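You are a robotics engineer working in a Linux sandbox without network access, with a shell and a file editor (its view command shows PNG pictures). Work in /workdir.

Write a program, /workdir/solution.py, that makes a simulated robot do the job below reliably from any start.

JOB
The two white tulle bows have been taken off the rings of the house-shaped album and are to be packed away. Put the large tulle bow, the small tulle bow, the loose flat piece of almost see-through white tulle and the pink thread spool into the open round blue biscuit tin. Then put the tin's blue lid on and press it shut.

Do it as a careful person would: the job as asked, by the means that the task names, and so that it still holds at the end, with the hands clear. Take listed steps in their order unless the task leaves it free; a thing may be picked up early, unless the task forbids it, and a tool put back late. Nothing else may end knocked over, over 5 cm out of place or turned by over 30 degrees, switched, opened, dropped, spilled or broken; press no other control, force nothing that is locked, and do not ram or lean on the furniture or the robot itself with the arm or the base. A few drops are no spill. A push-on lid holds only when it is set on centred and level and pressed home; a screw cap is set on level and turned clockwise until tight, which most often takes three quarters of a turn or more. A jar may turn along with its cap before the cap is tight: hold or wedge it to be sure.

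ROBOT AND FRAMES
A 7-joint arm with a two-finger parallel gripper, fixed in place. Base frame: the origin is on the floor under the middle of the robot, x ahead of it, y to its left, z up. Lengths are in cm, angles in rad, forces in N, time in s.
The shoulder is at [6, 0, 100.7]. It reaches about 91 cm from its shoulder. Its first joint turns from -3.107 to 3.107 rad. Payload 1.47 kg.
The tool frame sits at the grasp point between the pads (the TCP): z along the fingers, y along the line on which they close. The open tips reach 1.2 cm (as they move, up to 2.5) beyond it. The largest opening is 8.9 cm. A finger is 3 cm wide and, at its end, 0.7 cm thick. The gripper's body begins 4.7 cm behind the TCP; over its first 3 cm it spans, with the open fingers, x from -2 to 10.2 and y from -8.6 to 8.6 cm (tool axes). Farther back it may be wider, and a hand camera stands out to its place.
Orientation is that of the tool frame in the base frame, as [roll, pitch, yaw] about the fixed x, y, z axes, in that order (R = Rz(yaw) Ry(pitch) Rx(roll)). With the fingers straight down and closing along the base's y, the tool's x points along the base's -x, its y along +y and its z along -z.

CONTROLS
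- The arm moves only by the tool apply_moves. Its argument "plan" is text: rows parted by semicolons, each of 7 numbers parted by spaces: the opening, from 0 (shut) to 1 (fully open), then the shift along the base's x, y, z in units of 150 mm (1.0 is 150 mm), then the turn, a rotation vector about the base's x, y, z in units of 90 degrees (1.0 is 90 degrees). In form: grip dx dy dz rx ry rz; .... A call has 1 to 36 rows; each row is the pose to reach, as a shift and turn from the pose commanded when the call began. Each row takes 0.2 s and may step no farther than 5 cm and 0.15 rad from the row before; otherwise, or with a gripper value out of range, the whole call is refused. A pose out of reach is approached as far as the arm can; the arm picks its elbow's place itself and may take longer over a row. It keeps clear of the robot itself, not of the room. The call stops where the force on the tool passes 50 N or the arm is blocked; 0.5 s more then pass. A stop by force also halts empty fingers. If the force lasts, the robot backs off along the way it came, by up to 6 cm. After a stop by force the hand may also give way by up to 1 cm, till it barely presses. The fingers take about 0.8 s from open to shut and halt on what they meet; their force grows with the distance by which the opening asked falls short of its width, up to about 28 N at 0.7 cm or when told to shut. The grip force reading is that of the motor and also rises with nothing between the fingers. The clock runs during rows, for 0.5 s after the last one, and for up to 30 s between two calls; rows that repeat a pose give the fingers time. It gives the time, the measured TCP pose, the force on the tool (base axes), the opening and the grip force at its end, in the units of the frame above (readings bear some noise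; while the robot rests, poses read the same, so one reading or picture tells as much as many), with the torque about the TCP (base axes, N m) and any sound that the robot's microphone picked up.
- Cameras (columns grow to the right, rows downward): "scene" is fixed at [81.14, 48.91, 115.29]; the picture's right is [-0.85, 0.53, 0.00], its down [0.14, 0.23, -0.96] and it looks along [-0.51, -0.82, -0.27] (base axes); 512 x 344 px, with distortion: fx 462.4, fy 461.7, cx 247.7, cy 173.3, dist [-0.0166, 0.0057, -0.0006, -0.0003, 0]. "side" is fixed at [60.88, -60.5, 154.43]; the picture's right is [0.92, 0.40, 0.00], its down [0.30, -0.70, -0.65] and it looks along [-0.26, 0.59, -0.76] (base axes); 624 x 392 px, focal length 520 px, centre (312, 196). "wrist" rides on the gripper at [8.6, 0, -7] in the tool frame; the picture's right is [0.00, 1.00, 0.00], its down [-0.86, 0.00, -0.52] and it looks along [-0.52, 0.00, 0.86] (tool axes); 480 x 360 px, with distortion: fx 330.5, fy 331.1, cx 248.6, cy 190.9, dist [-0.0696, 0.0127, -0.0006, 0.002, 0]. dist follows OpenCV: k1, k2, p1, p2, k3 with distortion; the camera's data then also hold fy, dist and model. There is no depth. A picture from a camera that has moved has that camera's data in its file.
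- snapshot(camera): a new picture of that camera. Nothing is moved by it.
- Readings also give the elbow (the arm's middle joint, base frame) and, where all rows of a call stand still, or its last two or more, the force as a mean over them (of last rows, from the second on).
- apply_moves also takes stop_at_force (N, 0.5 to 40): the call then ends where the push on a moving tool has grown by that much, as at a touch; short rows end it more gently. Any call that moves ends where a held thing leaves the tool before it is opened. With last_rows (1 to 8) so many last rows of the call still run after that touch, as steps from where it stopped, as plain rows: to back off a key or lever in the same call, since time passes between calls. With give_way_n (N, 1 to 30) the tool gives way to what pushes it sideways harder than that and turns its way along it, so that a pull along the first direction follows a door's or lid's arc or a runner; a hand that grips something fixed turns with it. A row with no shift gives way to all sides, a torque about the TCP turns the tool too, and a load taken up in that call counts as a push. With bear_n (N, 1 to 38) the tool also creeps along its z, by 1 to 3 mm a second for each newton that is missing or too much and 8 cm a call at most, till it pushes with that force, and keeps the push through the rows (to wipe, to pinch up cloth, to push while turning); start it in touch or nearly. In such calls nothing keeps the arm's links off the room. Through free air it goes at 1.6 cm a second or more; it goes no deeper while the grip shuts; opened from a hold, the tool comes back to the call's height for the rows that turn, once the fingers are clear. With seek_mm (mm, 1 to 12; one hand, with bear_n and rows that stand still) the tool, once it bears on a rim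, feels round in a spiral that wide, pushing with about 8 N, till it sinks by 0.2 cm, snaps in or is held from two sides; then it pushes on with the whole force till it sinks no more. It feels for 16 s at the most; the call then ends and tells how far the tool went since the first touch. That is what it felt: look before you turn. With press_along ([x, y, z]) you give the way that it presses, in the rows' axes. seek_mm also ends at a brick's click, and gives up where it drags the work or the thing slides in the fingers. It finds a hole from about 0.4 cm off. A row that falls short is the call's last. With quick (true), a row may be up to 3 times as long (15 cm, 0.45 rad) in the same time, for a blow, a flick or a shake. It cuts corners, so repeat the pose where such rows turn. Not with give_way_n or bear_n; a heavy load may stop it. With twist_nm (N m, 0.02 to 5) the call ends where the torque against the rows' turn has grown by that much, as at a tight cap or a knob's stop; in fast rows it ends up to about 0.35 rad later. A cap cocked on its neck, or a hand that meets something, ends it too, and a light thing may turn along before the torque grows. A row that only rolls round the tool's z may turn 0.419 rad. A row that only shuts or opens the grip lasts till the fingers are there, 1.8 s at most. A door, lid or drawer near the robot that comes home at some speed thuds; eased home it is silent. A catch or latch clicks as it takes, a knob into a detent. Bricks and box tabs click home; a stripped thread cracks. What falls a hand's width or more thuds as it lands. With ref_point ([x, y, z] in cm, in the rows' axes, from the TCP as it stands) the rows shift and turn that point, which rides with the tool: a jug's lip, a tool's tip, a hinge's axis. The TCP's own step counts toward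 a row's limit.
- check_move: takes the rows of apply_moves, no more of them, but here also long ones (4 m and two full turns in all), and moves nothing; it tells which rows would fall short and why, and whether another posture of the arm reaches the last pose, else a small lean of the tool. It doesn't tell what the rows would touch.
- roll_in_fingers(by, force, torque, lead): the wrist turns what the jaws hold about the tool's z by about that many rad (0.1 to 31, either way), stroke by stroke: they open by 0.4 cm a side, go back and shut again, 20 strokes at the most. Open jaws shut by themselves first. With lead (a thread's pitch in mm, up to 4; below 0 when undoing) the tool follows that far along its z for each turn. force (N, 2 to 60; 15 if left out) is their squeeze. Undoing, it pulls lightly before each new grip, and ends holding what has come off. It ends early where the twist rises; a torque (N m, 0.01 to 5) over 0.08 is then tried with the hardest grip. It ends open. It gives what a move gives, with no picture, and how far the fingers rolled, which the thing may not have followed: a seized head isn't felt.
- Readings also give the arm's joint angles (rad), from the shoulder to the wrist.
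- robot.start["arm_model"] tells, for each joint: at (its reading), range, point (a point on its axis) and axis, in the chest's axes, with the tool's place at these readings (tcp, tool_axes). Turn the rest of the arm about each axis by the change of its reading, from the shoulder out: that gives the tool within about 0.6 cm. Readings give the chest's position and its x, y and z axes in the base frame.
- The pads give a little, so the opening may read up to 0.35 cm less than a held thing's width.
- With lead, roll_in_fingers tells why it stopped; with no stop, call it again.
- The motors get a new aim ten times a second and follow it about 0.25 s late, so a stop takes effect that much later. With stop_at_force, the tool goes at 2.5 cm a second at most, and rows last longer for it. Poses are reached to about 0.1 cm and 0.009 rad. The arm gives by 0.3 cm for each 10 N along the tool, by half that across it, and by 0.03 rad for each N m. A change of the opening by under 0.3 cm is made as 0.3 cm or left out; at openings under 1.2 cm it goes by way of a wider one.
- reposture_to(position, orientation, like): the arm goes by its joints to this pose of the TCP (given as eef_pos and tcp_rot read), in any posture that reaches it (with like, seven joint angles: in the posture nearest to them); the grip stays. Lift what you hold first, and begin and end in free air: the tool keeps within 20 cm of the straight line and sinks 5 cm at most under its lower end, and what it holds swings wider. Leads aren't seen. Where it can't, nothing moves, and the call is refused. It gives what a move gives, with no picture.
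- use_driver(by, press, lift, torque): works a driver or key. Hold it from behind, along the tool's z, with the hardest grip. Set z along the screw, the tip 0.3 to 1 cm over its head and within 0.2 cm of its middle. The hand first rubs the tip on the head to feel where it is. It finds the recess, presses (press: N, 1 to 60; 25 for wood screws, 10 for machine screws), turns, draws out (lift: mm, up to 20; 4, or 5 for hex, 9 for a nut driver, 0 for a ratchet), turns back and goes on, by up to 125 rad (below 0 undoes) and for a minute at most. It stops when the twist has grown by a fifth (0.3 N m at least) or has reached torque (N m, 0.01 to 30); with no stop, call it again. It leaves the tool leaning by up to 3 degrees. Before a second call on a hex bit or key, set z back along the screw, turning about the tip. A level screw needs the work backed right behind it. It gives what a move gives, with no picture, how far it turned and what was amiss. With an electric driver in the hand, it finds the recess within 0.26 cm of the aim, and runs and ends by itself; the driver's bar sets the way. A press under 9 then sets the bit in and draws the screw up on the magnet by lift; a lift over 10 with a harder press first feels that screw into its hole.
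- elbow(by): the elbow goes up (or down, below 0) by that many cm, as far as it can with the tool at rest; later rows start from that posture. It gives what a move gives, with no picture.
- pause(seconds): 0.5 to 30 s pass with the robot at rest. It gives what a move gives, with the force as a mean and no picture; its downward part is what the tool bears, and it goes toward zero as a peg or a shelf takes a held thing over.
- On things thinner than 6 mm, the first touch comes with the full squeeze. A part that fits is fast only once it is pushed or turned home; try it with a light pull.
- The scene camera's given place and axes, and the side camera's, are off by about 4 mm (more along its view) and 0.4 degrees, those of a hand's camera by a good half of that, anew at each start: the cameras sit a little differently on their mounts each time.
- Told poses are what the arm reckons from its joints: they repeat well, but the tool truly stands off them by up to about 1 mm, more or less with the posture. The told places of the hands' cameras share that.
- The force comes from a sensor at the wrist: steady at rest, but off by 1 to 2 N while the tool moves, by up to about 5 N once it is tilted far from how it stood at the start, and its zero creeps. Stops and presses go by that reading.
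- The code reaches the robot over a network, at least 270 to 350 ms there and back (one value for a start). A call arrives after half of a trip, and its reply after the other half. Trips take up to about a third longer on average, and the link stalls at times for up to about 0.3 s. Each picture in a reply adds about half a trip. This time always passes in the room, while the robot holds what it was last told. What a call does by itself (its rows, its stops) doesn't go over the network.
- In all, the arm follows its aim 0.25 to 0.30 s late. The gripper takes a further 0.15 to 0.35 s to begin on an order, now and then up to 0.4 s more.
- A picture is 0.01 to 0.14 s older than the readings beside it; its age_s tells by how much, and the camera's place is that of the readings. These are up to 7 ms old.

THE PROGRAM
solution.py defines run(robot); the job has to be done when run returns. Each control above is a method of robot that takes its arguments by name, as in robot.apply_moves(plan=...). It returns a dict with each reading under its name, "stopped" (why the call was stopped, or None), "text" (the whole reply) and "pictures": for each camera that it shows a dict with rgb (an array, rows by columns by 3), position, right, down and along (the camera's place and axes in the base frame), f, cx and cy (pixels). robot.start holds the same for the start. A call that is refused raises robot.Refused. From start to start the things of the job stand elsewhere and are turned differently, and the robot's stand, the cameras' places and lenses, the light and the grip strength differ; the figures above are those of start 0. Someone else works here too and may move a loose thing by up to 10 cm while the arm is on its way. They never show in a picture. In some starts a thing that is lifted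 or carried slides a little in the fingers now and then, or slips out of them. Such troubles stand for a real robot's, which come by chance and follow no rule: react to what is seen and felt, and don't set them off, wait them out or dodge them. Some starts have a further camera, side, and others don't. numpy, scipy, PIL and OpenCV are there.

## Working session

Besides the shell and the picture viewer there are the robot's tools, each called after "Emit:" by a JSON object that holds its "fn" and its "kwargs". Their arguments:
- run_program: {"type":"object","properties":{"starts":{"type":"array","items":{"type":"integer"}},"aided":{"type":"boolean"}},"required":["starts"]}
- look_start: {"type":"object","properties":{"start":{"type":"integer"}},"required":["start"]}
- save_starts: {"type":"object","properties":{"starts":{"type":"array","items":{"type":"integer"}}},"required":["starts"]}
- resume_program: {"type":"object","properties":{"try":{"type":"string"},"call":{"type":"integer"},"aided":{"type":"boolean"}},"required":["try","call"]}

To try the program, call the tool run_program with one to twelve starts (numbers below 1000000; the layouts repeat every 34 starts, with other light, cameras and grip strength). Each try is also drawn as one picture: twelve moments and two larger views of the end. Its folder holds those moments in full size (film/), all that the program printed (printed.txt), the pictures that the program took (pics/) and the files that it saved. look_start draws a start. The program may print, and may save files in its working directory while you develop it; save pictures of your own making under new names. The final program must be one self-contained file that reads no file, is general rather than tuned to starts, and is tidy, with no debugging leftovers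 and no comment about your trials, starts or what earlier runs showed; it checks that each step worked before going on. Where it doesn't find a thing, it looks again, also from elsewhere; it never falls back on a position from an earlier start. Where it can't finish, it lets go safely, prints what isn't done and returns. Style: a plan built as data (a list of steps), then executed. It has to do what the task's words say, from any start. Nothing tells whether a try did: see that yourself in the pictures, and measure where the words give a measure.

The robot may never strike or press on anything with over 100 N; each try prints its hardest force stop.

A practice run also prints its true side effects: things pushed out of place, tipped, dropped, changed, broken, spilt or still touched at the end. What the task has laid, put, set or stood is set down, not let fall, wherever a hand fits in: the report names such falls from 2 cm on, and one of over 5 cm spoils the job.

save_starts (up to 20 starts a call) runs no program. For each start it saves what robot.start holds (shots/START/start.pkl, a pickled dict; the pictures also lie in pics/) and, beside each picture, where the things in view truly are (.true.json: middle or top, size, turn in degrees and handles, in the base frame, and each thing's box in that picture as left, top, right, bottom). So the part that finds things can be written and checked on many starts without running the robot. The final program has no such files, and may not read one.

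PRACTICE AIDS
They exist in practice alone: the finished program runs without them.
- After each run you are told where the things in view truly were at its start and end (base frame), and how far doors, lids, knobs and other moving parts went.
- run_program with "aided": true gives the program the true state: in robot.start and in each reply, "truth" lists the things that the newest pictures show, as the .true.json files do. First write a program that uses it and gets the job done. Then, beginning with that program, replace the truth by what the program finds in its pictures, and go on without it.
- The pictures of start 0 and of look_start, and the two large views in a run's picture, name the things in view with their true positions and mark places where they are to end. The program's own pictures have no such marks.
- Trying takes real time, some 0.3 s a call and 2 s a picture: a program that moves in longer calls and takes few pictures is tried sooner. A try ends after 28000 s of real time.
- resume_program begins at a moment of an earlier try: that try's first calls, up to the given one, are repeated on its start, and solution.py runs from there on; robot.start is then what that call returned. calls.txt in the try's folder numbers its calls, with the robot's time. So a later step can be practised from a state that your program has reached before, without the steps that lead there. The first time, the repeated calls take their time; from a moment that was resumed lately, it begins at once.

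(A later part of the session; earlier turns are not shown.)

```bash
cd /workdir; sed -n 1,420p solution.py
```

```text
"""Pack two tulle bows, a piece of tulle and a thread spool into a biscuit tin and press its lid shut.

Lengths are in cm, angles in rad, forces in N; places are in the robot's base frame.
Everything is found with the wrist camera.
"""
import re
from dataclasses import dataclass, field
from functools import cached_property

import cv2
import numpy as np
from scipy.optimize import least_squares
from scipy.spatial.transform import Rotation

# The room and the robot.
TABLE_Z = 76.0
SHOULDER = np.array([6.0, 0.0])
FULL_OPENING, CLOTH_OPENING = 8.88, 5.0
UP = np.array([0.0, 0.0, 1.0])

# The colour of the table's wood in plain light: bounds on the logs of red over green and of blue over red.
WOOD_REDNESS, WOOD_COOLNESS = (0.19, 0.26), (-0.50, -0.35)

# Heights of the TCP: for looking about, for carrying, and for the last look before a grasp.
LOOK_Z, CARRY_Z, HOVER_Z = 102.0, 89.0, 87.0

# Sweeps over the table. Each view is (bearing in degrees, distance from the shoulder, height, lean).
SWEEPS = (
    [(turn, 35, 106, 0.5) for turn in (75, 47, 19, -9, -37)] + [(turn, 43, 105, 0.08) for turn in (-37, -9, 19, 47, 75)],
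    [(turn, 33, 103, 0.35) for turn in range(90, -61, -25)] + [(turn, 48, 103, 0.1) for turn in range(-60, 91, 25)],
)

# Sideways shifts of the camera for further looks: glare and exposure change with its place.
VANTAGES = (0.0, -10.0, 10.0)

# The things. A profile lists (radius, height over the foot) of the circles that make an outline.
TIN, LID, SPOOL = "biscuit tin", "lid", "thread spool"
LARGE_BOW, SMALL_BOW, TULLE = "large tulle bow", "small tulle bow", "tulle piece"
CLOTHS = (LARGE_BOW, SMALL_BOW, TULLE)
TIN_RADIUS, TIN_HEIGHT, TIN_FLOOR = 6.8, 5.0, 0.4
TIN_PROFILE = ((TIN_RADIUS, 0.0), (TIN_RADIUS, TIN_HEIGHT))
RIM_Z = TABLE_Z + TIN_HEIGHT
LID_RADIUS, LID_TOP, LID_HEIGHT, LID_SEAT, KNOB_WIDTH = 7.08, 1.85, 3.4, 3.6, 2.1
LID_PROFILE = ((LID_RADIUS, 0.0), (7.03, 1.47))
SPOOL_RADIUS, SPOOL_HEIGHT, THREAD_RADIUS, THREAD_LENGTH = 1.4, 4.3, 1.27, 3.5
TULLE_SIZE = (10.7, 8.2)
BOW_MIDDLE = 1.2


class Setback(Exception):
    """A step did not go as meant and has to be tried again."""


def heading(angle):
    return np.array([np.cos(angle), np.sin(angle)])


def bearing(point):
    """Direction of a point as seen from the shoulder."""
    return float(np.arctan2(point[1] - SHOULDER[1], point[0] - SHOULDER[0]))


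def gap(a, b):
    """Distance between two points as seen from above."""
    return float(np.hypot(a[0] - b[0], a[1] - b[1]))


def within_reach(point):
    return 15.0 < gap(point, SHOULDER) < 70.0 and -1.1 < bearing(point) < 1.5


def tip_reach(opening):
    """How far the finger tips reach beyond the TCP at this opening."""
    return float(np.interp(opening, [0.0, 1.0, 3.1, 4.4, 6.4, 8.9], [2.48, 2.54, 2.49, 2.38, 2.0, 1.24]))


def circle(centre, axis, radius, count=48):
    first = np.cross(axis, [1.0, 0.0, 0.0] if abs(axis[0]) < 0.9 else [0.0, 1.0, 0.0])
    first /= np.linalg.norm(first)
    turn = np.linspace(0, 2 * np.pi, count, endpoint=False)[:, None]
    return centre + radius * (np.cos(turn) * first + np.sin(turn) * np.cross(axis, first))


@dataclass
class Round:
    """The tin or the lid: the middle of its foot and its axis."""
    profile: tuple
    at: np.ndarray
    axis: np.ndarray = field(default_factory=UP.copy)

    @property
    def radius(self):
        return self.profile[0][0]

    @property
    def tilt(self):
        return float(np.hypot(*self.axis[:2]))

    def outline(self, margin=0.0, count=48):
        return np.vstack([circle(self.at + height * self.axis, self.axis, radius + margin, count)
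                          for radius, height in self.profile])


@dataclass
class Loose:
    """A bow, the tulle or the spool: its middle, and the direction and measure of its long side."""
    at: np.ndarray
    angle: float = 0.0
    length: float = 0.0
    score: float = 0.0
    upright: bool = False

    @property
    def radius(self):
        return self.length / 2

    def outline(self, margin=0.0):
        return np.vstack([circle(self.at + side * UP, UP, self.radius + margin, 12) for side in (-2.0, 2.0)])


# ---------------------------------------------------------------- pictures

class View:
    """A wrist picture with its camera model and a mask of what the hand leaves in sight."""

    FINGER_BOXES = ((1.8, -0.25, 1.1, -2.6, 0.25), (1.9, -0.3, 1.8, -5.0, -2.0), (2.2, -0.6, 4.0, -7.5, -4.0))

    def __init__(self, picture, reading, gains=1.0):
        self.rgb = (np.asarray(picture["rgb"]) * gains).astype(np.float32)
        self.position = np.asarray(picture["position"], float)
        self.axes = np.array([picture["right"], picture["down"], picture["along"]], float)
        self.focal = np.array([picture["f"], picture.get("fy", picture["f"])], float)
        self.centre = np.array([picture["cx"], picture["cy"]], float)
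        self.distortion = np.asarray(picture.get("dist", np.zeros(5)), float)
        self.free = np.ones(self.rgb.shape[:2], np.float32)
        tool, opening = Rotation.from_euler("xyz", reading["tcp_rot"]), reading["gripper_width"]
        for side in (-1, 1):
            for half, inner, outer, back, front in self.FINGER_BOXES:
                box = [[x, side * (opening / 2 + y), tip_reach(opening) + z]
                       for x in (-half, half) for y in (inner, outer) for z in (back, front)]
                self.free = self.without(tool.apply(box) + reading["eef_pos"])

    def project(self, points):
        local = (np.asarray(points) - self.position) @ self.axes.T
        depth = np.maximum(local[..., 2], 0.5)
        x, y = local[..., 0] / depth, local[..., 1] / depth
        k1, k2, p1, p2, k3 = self.distortion
        r2 = np.minimum(x * x + y * y, 1.5)
        gain = 1 + r2 * (k1 + r2 * (k2 + r2 * k3))
        bent = [x * gain + 2 * p1 * x * y + p2 * (r2 + 2 * x * x), y * gain + p1 * (r2 + 2 * y * y) + 2 * p2 * x * y]
        return np.stack(bent, -1) * self.focal + self.centre

    def on_plane(self, pixel, z):
        matrix = np.array([[self.focal[0], 0, self.centre[0]], [0, self.focal[1], self.centre[1]], [0, 0, 1]])
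        x, y = cv2.undistortPoints(np.array([[pixel]], float), matrix, self.distortion).ravel()
        ray = np.array([x, y, 1.0]) @ self.axes
        return self.position + ray * (z - self.position[2]) / min(ray[2], -0.05)

    def without(self, *bodies):
        """The mask of what is in sight, less the outlines of these convex bodies."""
        mask = self.free.copy()
        for points in bodies:
            cv2.fillConvexPoly(mask, cv2.convexHull(np.round(self.project(points)).astype(np.int32)), 0.0)
        return mask

    @cached_property
    def coolness(self):
        """Log of blue over red: low on wood, higher on white things, high on the blue paint."""
        return np.log((self.rgb[..., 2] + 4) / (self.rgb[..., 0] + 4))

    @cached_property
    def brightness(self):
        return np.log(self.rgb.mean(2) + 4)

    @cached_property
    def blue(self):
        return ((self.coolness > 0.2) & (self.rgb[..., 2] > self.rgb[..., 0] + 18)).astype(np.float32)

    @cached_property
    def redness(self):
        """Log of red over green: high on wood, about zero on white and yellow things."""
        return np.log((self.rgb[..., 0] + 4) / (self.rgb[..., 1] + 4))

    @cached_property
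    def pink(self):
        """Pink lacks green; wood and white things don't, whatever the colour of the light."""
        magenta = cv2.GaussianBlur(2 * self.redness + self.coolness, (0, 0), 0.7)
        mask = (magenta > np.median(magenta) + 0.22) & (self.coolness < -0.1) & (self.rgb[..., 0] > 40)
        return (mask * self.free).astype(np.uint8)


def balance_colours(views):
    """Take a strong colour cast out of fresh pictures that mostly show the table; gives the gains applied."""
    red, green, blue = np.log(np.vstack([view.rgb[view.free > 0][::16] for view in views]) + 4).T
    redness, coolness = np.median(red - green), np.median(blue - red)
    redder, cooler = np.clip(redness, *WOOD_REDNESS) - redness, np.clip(coolness, *WOOD_COOLNESS) - coolness
    gains = np.exp([redder, 0.0, redder + cooler])
    for view in views:
        view.rgb *= gains
    return gains


def sample(image, pixels):
    pixels = pixels.astype(np.float32)
    return cv2.remap(image, pixels[..., 0], pixels[..., 1], cv2.INTER_LINEAR)


class Plan:
    """A level square grid on which pictures are laid over each other, as seen from above."""

    def __init__(self, middle, half, z, cell=0.3):
        self.cell, self.z = cell, z
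        self.corner = np.asarray(middle[:2], float) - half
        steps = np.arange(0, 2 * half, cell)
        x, y = np.meshgrid(self.corner[0] + steps, self.corner[1] + steps)
        self.points = np.dstack([x, y, np.full_like(x, z)])

    def place(self, column, row):
        return np.array([*(self.corner + self.cell * np.array([column, row])), self.z])

    def disc(self, diameter):
        size = 2 * int(diameter / self.cell / 2) + 1
        return cv2.getStructuringElement(cv2.MORPH_ELLIPSE, (size, size))

    def blur(self, layer, known, sigma):
        """A smoothed layer, to which only the known cells add."""
        total, weight = (cv2.GaussianBlur(part.astype(np.float32), (0, 0), sigma / self.cell) for part in (layer * known, known))
        return total / np.maximum(weight, 1e-6)

    def merge(self, views, layers, hidden=()):
        """The mean of layers(view) over the views, steep ones counting most, and where it is known."""
        total, weights = 0.0, 0.0
        for view in views:
            pixels = view.project(self.points)
            rays = self.points - view.position
            weight = (sample(view.without(*hidden), pixels) > 0.99) * (rays[..., 2] ** 2 / (rays ** 2).sum(2)) ** 4
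            total = total + np.array([sample(layer, pixels) for layer in layers(view)]) * weight
            weights = weights + weight
        return (total / np.maximum(weights, 1e-9)).astype(np.float32), weights > 0.005

    def peaks(self, score, floor, count, apart=4.0):
        score = score.astype(np.float32)
        for _ in range(count):
            row, column = np.unravel_index(score.argmax(), score.shape)
            if score[row, column] < floor:
                return
            yield column, row
            cv2.circle(score, (int(column), int(row)), int(apart / self.cell), -np.inf, -1)


# ---------------------------------------------------------------- finding the things

def outline_edges(view, thing, span, hidden):
    """Look for the colour edge near a round thing's outline, up to span cm to either side.

    Gives the indices of the outline points in sight, their outward normals in the picture,
    the edge pixels, and which of these are strong enough to trust.
    """
    points = thing.outline(count=96)
    pixels = view.project(points)
    index = cv2.convexHull(pixels.astype(np.float32), returnPoints=False).ravel()
    ring = index - index % 96
    along = pixels[ring + (index + 1) % 96] - pixels[ring + (index - 1) % 96]
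    normal = along[:, ::-1] * [1, -1] / np.linalg.norm(along, axis=1, keepdims=True)
    normal *= np.sign(((pixels[index] - pixels.mean(0)) * normal).sum(1))[:, None]
    width = max(4.0, span * view.focal[0] / np.linalg.norm(thing.at - view.position))
    offsets = np.arange(-width, width + 0.25, 0.5)
    lines = pixels[index, None] + offsets[:, None] * normal[:, None]
    clear = sample(view.without(*hidden), lines) > 0.99
    paint = sample(cv2.GaussianBlur(view.rgb[..., 2] - view.rgb[..., 0], (0, 0), 0.8), lines)
    fall = -np.gradient(paint, 0.5, axis=1) * cv2.erode(clear.astype(np.uint8), np.ones((1, 5), np.uint8))
    best = np.clip(fall.argmax(1), 1, len(offsets) - 2)
    before, peak, after = (fall[np.arange(len(best)), best + step] for step in (-1, 0, 1))
    shift = offsets[best] + 0.5 * np.clip(0.5 * (after - before) / np.maximum(2 * peak - before - after, 1e-6), -1, 1)
    seen = clear[:, len(offsets) // 2 - 4:len(offsets) // 2 + 5].all(1)
    edges = pixels[index] + shift[:, None] * normal
    return index[seen], normal[seen], edges[seen], peak[seen] > 4.0


def fit_round(views, thing, freedom, hidden=(), spans=(2.0, 1.2, 0.6, 0.3)):
    """Fit the tin's or the lid's outline: x and y (freedom 2), also z (3), also the tilt (5).

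    Gives the fitted thing, the share of its outline in sight that lies on an edge,
    and the number of outline points that do.
    """
    def changed(change):
        change = np.pad(change, (0, 5 - freedom))
        tilt = Rotation.from_rotvec([change[3] / LID_RADIUS, change[4] / LID_RADIUS, 0.0])
        return Round(thing.profile, thing.at + change[:3], tilt.apply(thing.axis))

    def misses(change):
        points = changed(change).outline(count=96)
        return np.concatenate([((view.project(points[index]) - edges) * normal).sum(1)[strong]
                               for view, (index, normal, edges, strong) in zip(views, found)])

    for span in spans:
        found = [outline_edges(view, thing, span, hidden) for view in views]
        if sum(strong.sum() for *_, strong in found) < 12:
            return thing, 0.0, 0
        result = least_squares(misses, np.zeros(freedom), loss="cauchy", f_scale=max(0.7, 3 * span), max_nfev=20)
        thing = changed(result.x)
    good = int((np.abs(result.fun) < 2.5).sum())
    return thing, good / sum(len(strong) for *_, strong in found), good


def blue_share(views, points, hidden=()):
    """The share of these points, as far as they are in sight, that looks blue."""
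    blue = seen = 0.0
    for view in views:
        pixels = view.project(points)[None]
        clear = sample(view.without(*hidden), pixels)
        blue, seen = blue + (sample(view.blue, pixels) * clear).sum(), seen + clear.sum()
    return blue / max(seen, 1.0)


def ring_places(views, middle, half, z, radius, hidden):
    """Where a circle of this radius, at this height, is cooler in colour inside than outside."""
    plan = Plan(middle, half + radius, z)
    (cool,), known = plan.merge(views, lambda view: [np.clip(view.coolness, -0.8, 0.3)], hidden)
    known = cv2.erode(known.astype(np.uint8), plan.disc(1.5))
    slope = [cv2.Sobel(cv2.GaussianBlur(cool, (0, 0), 0.8), cv2.CV_32F, *order) * known for order in ((1, 0), (0, 1))]
    size = np.maximum(np.hypot(*slope), 0.4)
    steps = np.arange(-int(radius / plan.cell) - 3, int(radius / plan.cell) + 4) * plan.cell
    grid = np.meshgrid(steps, steps)
    ring = np.exp(-((np.hypot(*grid) - radius) / 0.35) ** 2)
    votes = sum(cv2.filter2D(part / size, -1, -ring * axis / radius / ring.sum(), borderType=cv2.BORDER_CONSTANT)
                for part, axis in zip(slope, grid))
    return [plan.place(*peak) for peak in plan.peaks(votes, 0.1, count=10)]


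def find_tins(views, middle, half, hidden=()):
    """The tin has a clean outline and is not blue in its mouth. The best come first, here and below."""
    ranked = []
    for place in ring_places(views, middle, half, RIM_Z, TIN_RADIUS, hidden):
        tin, share, good = fit_round(views, Round(TIN_PROFILE, place - TIN_HEIGHT * UP), 3, hidden)
        wall = max(blue_share([view], circle(tin.at + height * UP, UP, TIN_RADIUS - 0.03), hidden)
                   for view in views for height in (1.0, 2.5, 4.0, TIN_HEIGHT))
        mouth = blue_share(views, circle(tin.at + TIN_HEIGHT * UP, UP, 3.5), hidden)
        if share > (0.45 if wall > 0.08 else 0.85) and good * share > 20 and mouth < 0.4 and abs(tin.at[2] - TABLE_Z) < 1.3:
            ranked.append((good * share, tin))
    return [tin for _, tin in sorted(ranked, key=lambda pair: -pair[0])]


def find_lids(views, middle, half, hidden=()):
    """The lid is a blue disc. It may lie on the table, lean on something or lie on the tin."""
    ranked = []
    for foot in (TABLE_Z, TABLE_Z + 2.2, RIM_Z - 0.5):
        for place in ring_places(views, middle, half, foot + 1.0, LID_RADIUS, hidden):
            if blue_share(views, circle(place + 0.8 * UP, UP, 4.5), hidden) > 0.7:
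                lid, share, good = fit_round(views, Round(LID_PROFILE, place - UP), 5, hidden)
                if share > 0.6 and good > 30 and TABLE_Z - 1 < lid.at[2] < RIM_Z + 2 and lid.tilt < 0.5:
                    ranked.append((good * share, lid))
        if ranked:
            break
    return [lid for _, lid in sorted(ranked, key=lambda pair: -pair[0])]


def spool_match(views, middle, axis):
    """How well the pink in the pictures agrees with the thread of a spool placed like this (0 to 1)."""
    both = either = 0.0
    for view in views:
        corner = np.round(view.project(middle)).astype(int)
        half = int(4.5 * view.focal[0] / np.linalg.norm(middle - view.position))
        low = np.maximum(corner - half, 0)
        window = np.s_[low[1]:max(corner[1] + half, 0), low[0]:max(corner[0] + half, 0)]
        pink = view.pink[window]
        if pink.size == 0:
            continue
        drawn = np.zeros_like(pink)
        toward = axis * (1 if (view.position - middle) @ axis > 0 else -1)
        for radius, ends, value in ((THREAD_RADIUS, (-THREAD_LENGTH, THREAD_LENGTH), 1),
                                    (SPOOL_RADIUS, (THREAD_LENGTH, SPOOL_HEIGHT), 0)):
            body = np.vstack([circle(middle + toward * end / 2, axis, radius, 16) for end in ends])
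            hull = cv2.convexHull(np.round((view.project(body) - low) * 8).astype(np.int32))
            cv2.fillConvexPoly(drawn, hull, value, shift=3)
        drawn &= view.free[window] > 0
        both, either = both + (drawn & pink).sum(), either + (drawn | pink).sum()
    return both / max(either, 1.0)


def fit_spool(views, place, upright):
    """Move a standing or lying spool about until it matches the pictures best."""
    z = TABLE_Z + (SPOOL_HEIGHT / 2 if upright else SPOOL_RADIUS)

    def match(state):
        return spool_match(views, np.array([*state[:2], z]), UP if upright else np.array([*heading(state[2]), 0.0]))

    state = max((np.array([*place[:2], angle]) for angle in ([0.0] if upright else np.arange(0, np.pi, 0.4))), key=match)
    score = match(state)
    moves = np.diag([1.0, 1.0, 0.5])[:2 if upright else 3]
    for step in (0.8, 0.8, 0.4, 0.4, 0.2, 0.2, 0.1):
        for move in (*moves, *-moves):
            moved = match(state + step * move)
            if moved > score:
                state, score = state + step * move, moved
    return Loose(np.array([*state[:2], z]), state[2], SPOOL_HEIGHT, score, upright)


def find_spools(views, middle, half, hidden=()):
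    """The spool is a small patch of strong pink with the shape of its thread."""
    places = []
    for view in views:
        pink = cv2.morphologyEx(view.pink & (view.without(*hidden) > 0), cv2.MORPH_OPEN, None)
        count, _, stats, centres = cv2.connectedComponentsWithStats(pink)
        for blob in range(1, count):
            place = view.on_plane(centres[blob], TABLE_Z + SPOOL_HEIGHT / 2)
            area = stats[blob, cv2.CC_STAT_AREA] * (np.linalg.norm(place - view.position) / view.focal[0]) ** 2
            if 0.8 < area < 15 and gap(place, middle) < 1.2 * half and within_reach(place):
                places.append(place)
    spools = []
    while places:
        group = max(([p for p in places if gap(p, seed) < 3.0] for seed in places), key=len)
        places = [p for p in places if not any(p is member for member in group)]
        spools.append(max((fit_spool(views, np.mean(group, 0), upright) for upright in (True, False)),
                          key=lambda spool: spool.score))
    return sorted((spool for spool in spools if spool.score > 0.35), key=lambda spool: -spool.score)


def white_patches(plan, whiteness, known):
    """Patches that are whiter than the wood near them: their cells, and the cells of a band round them.
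```

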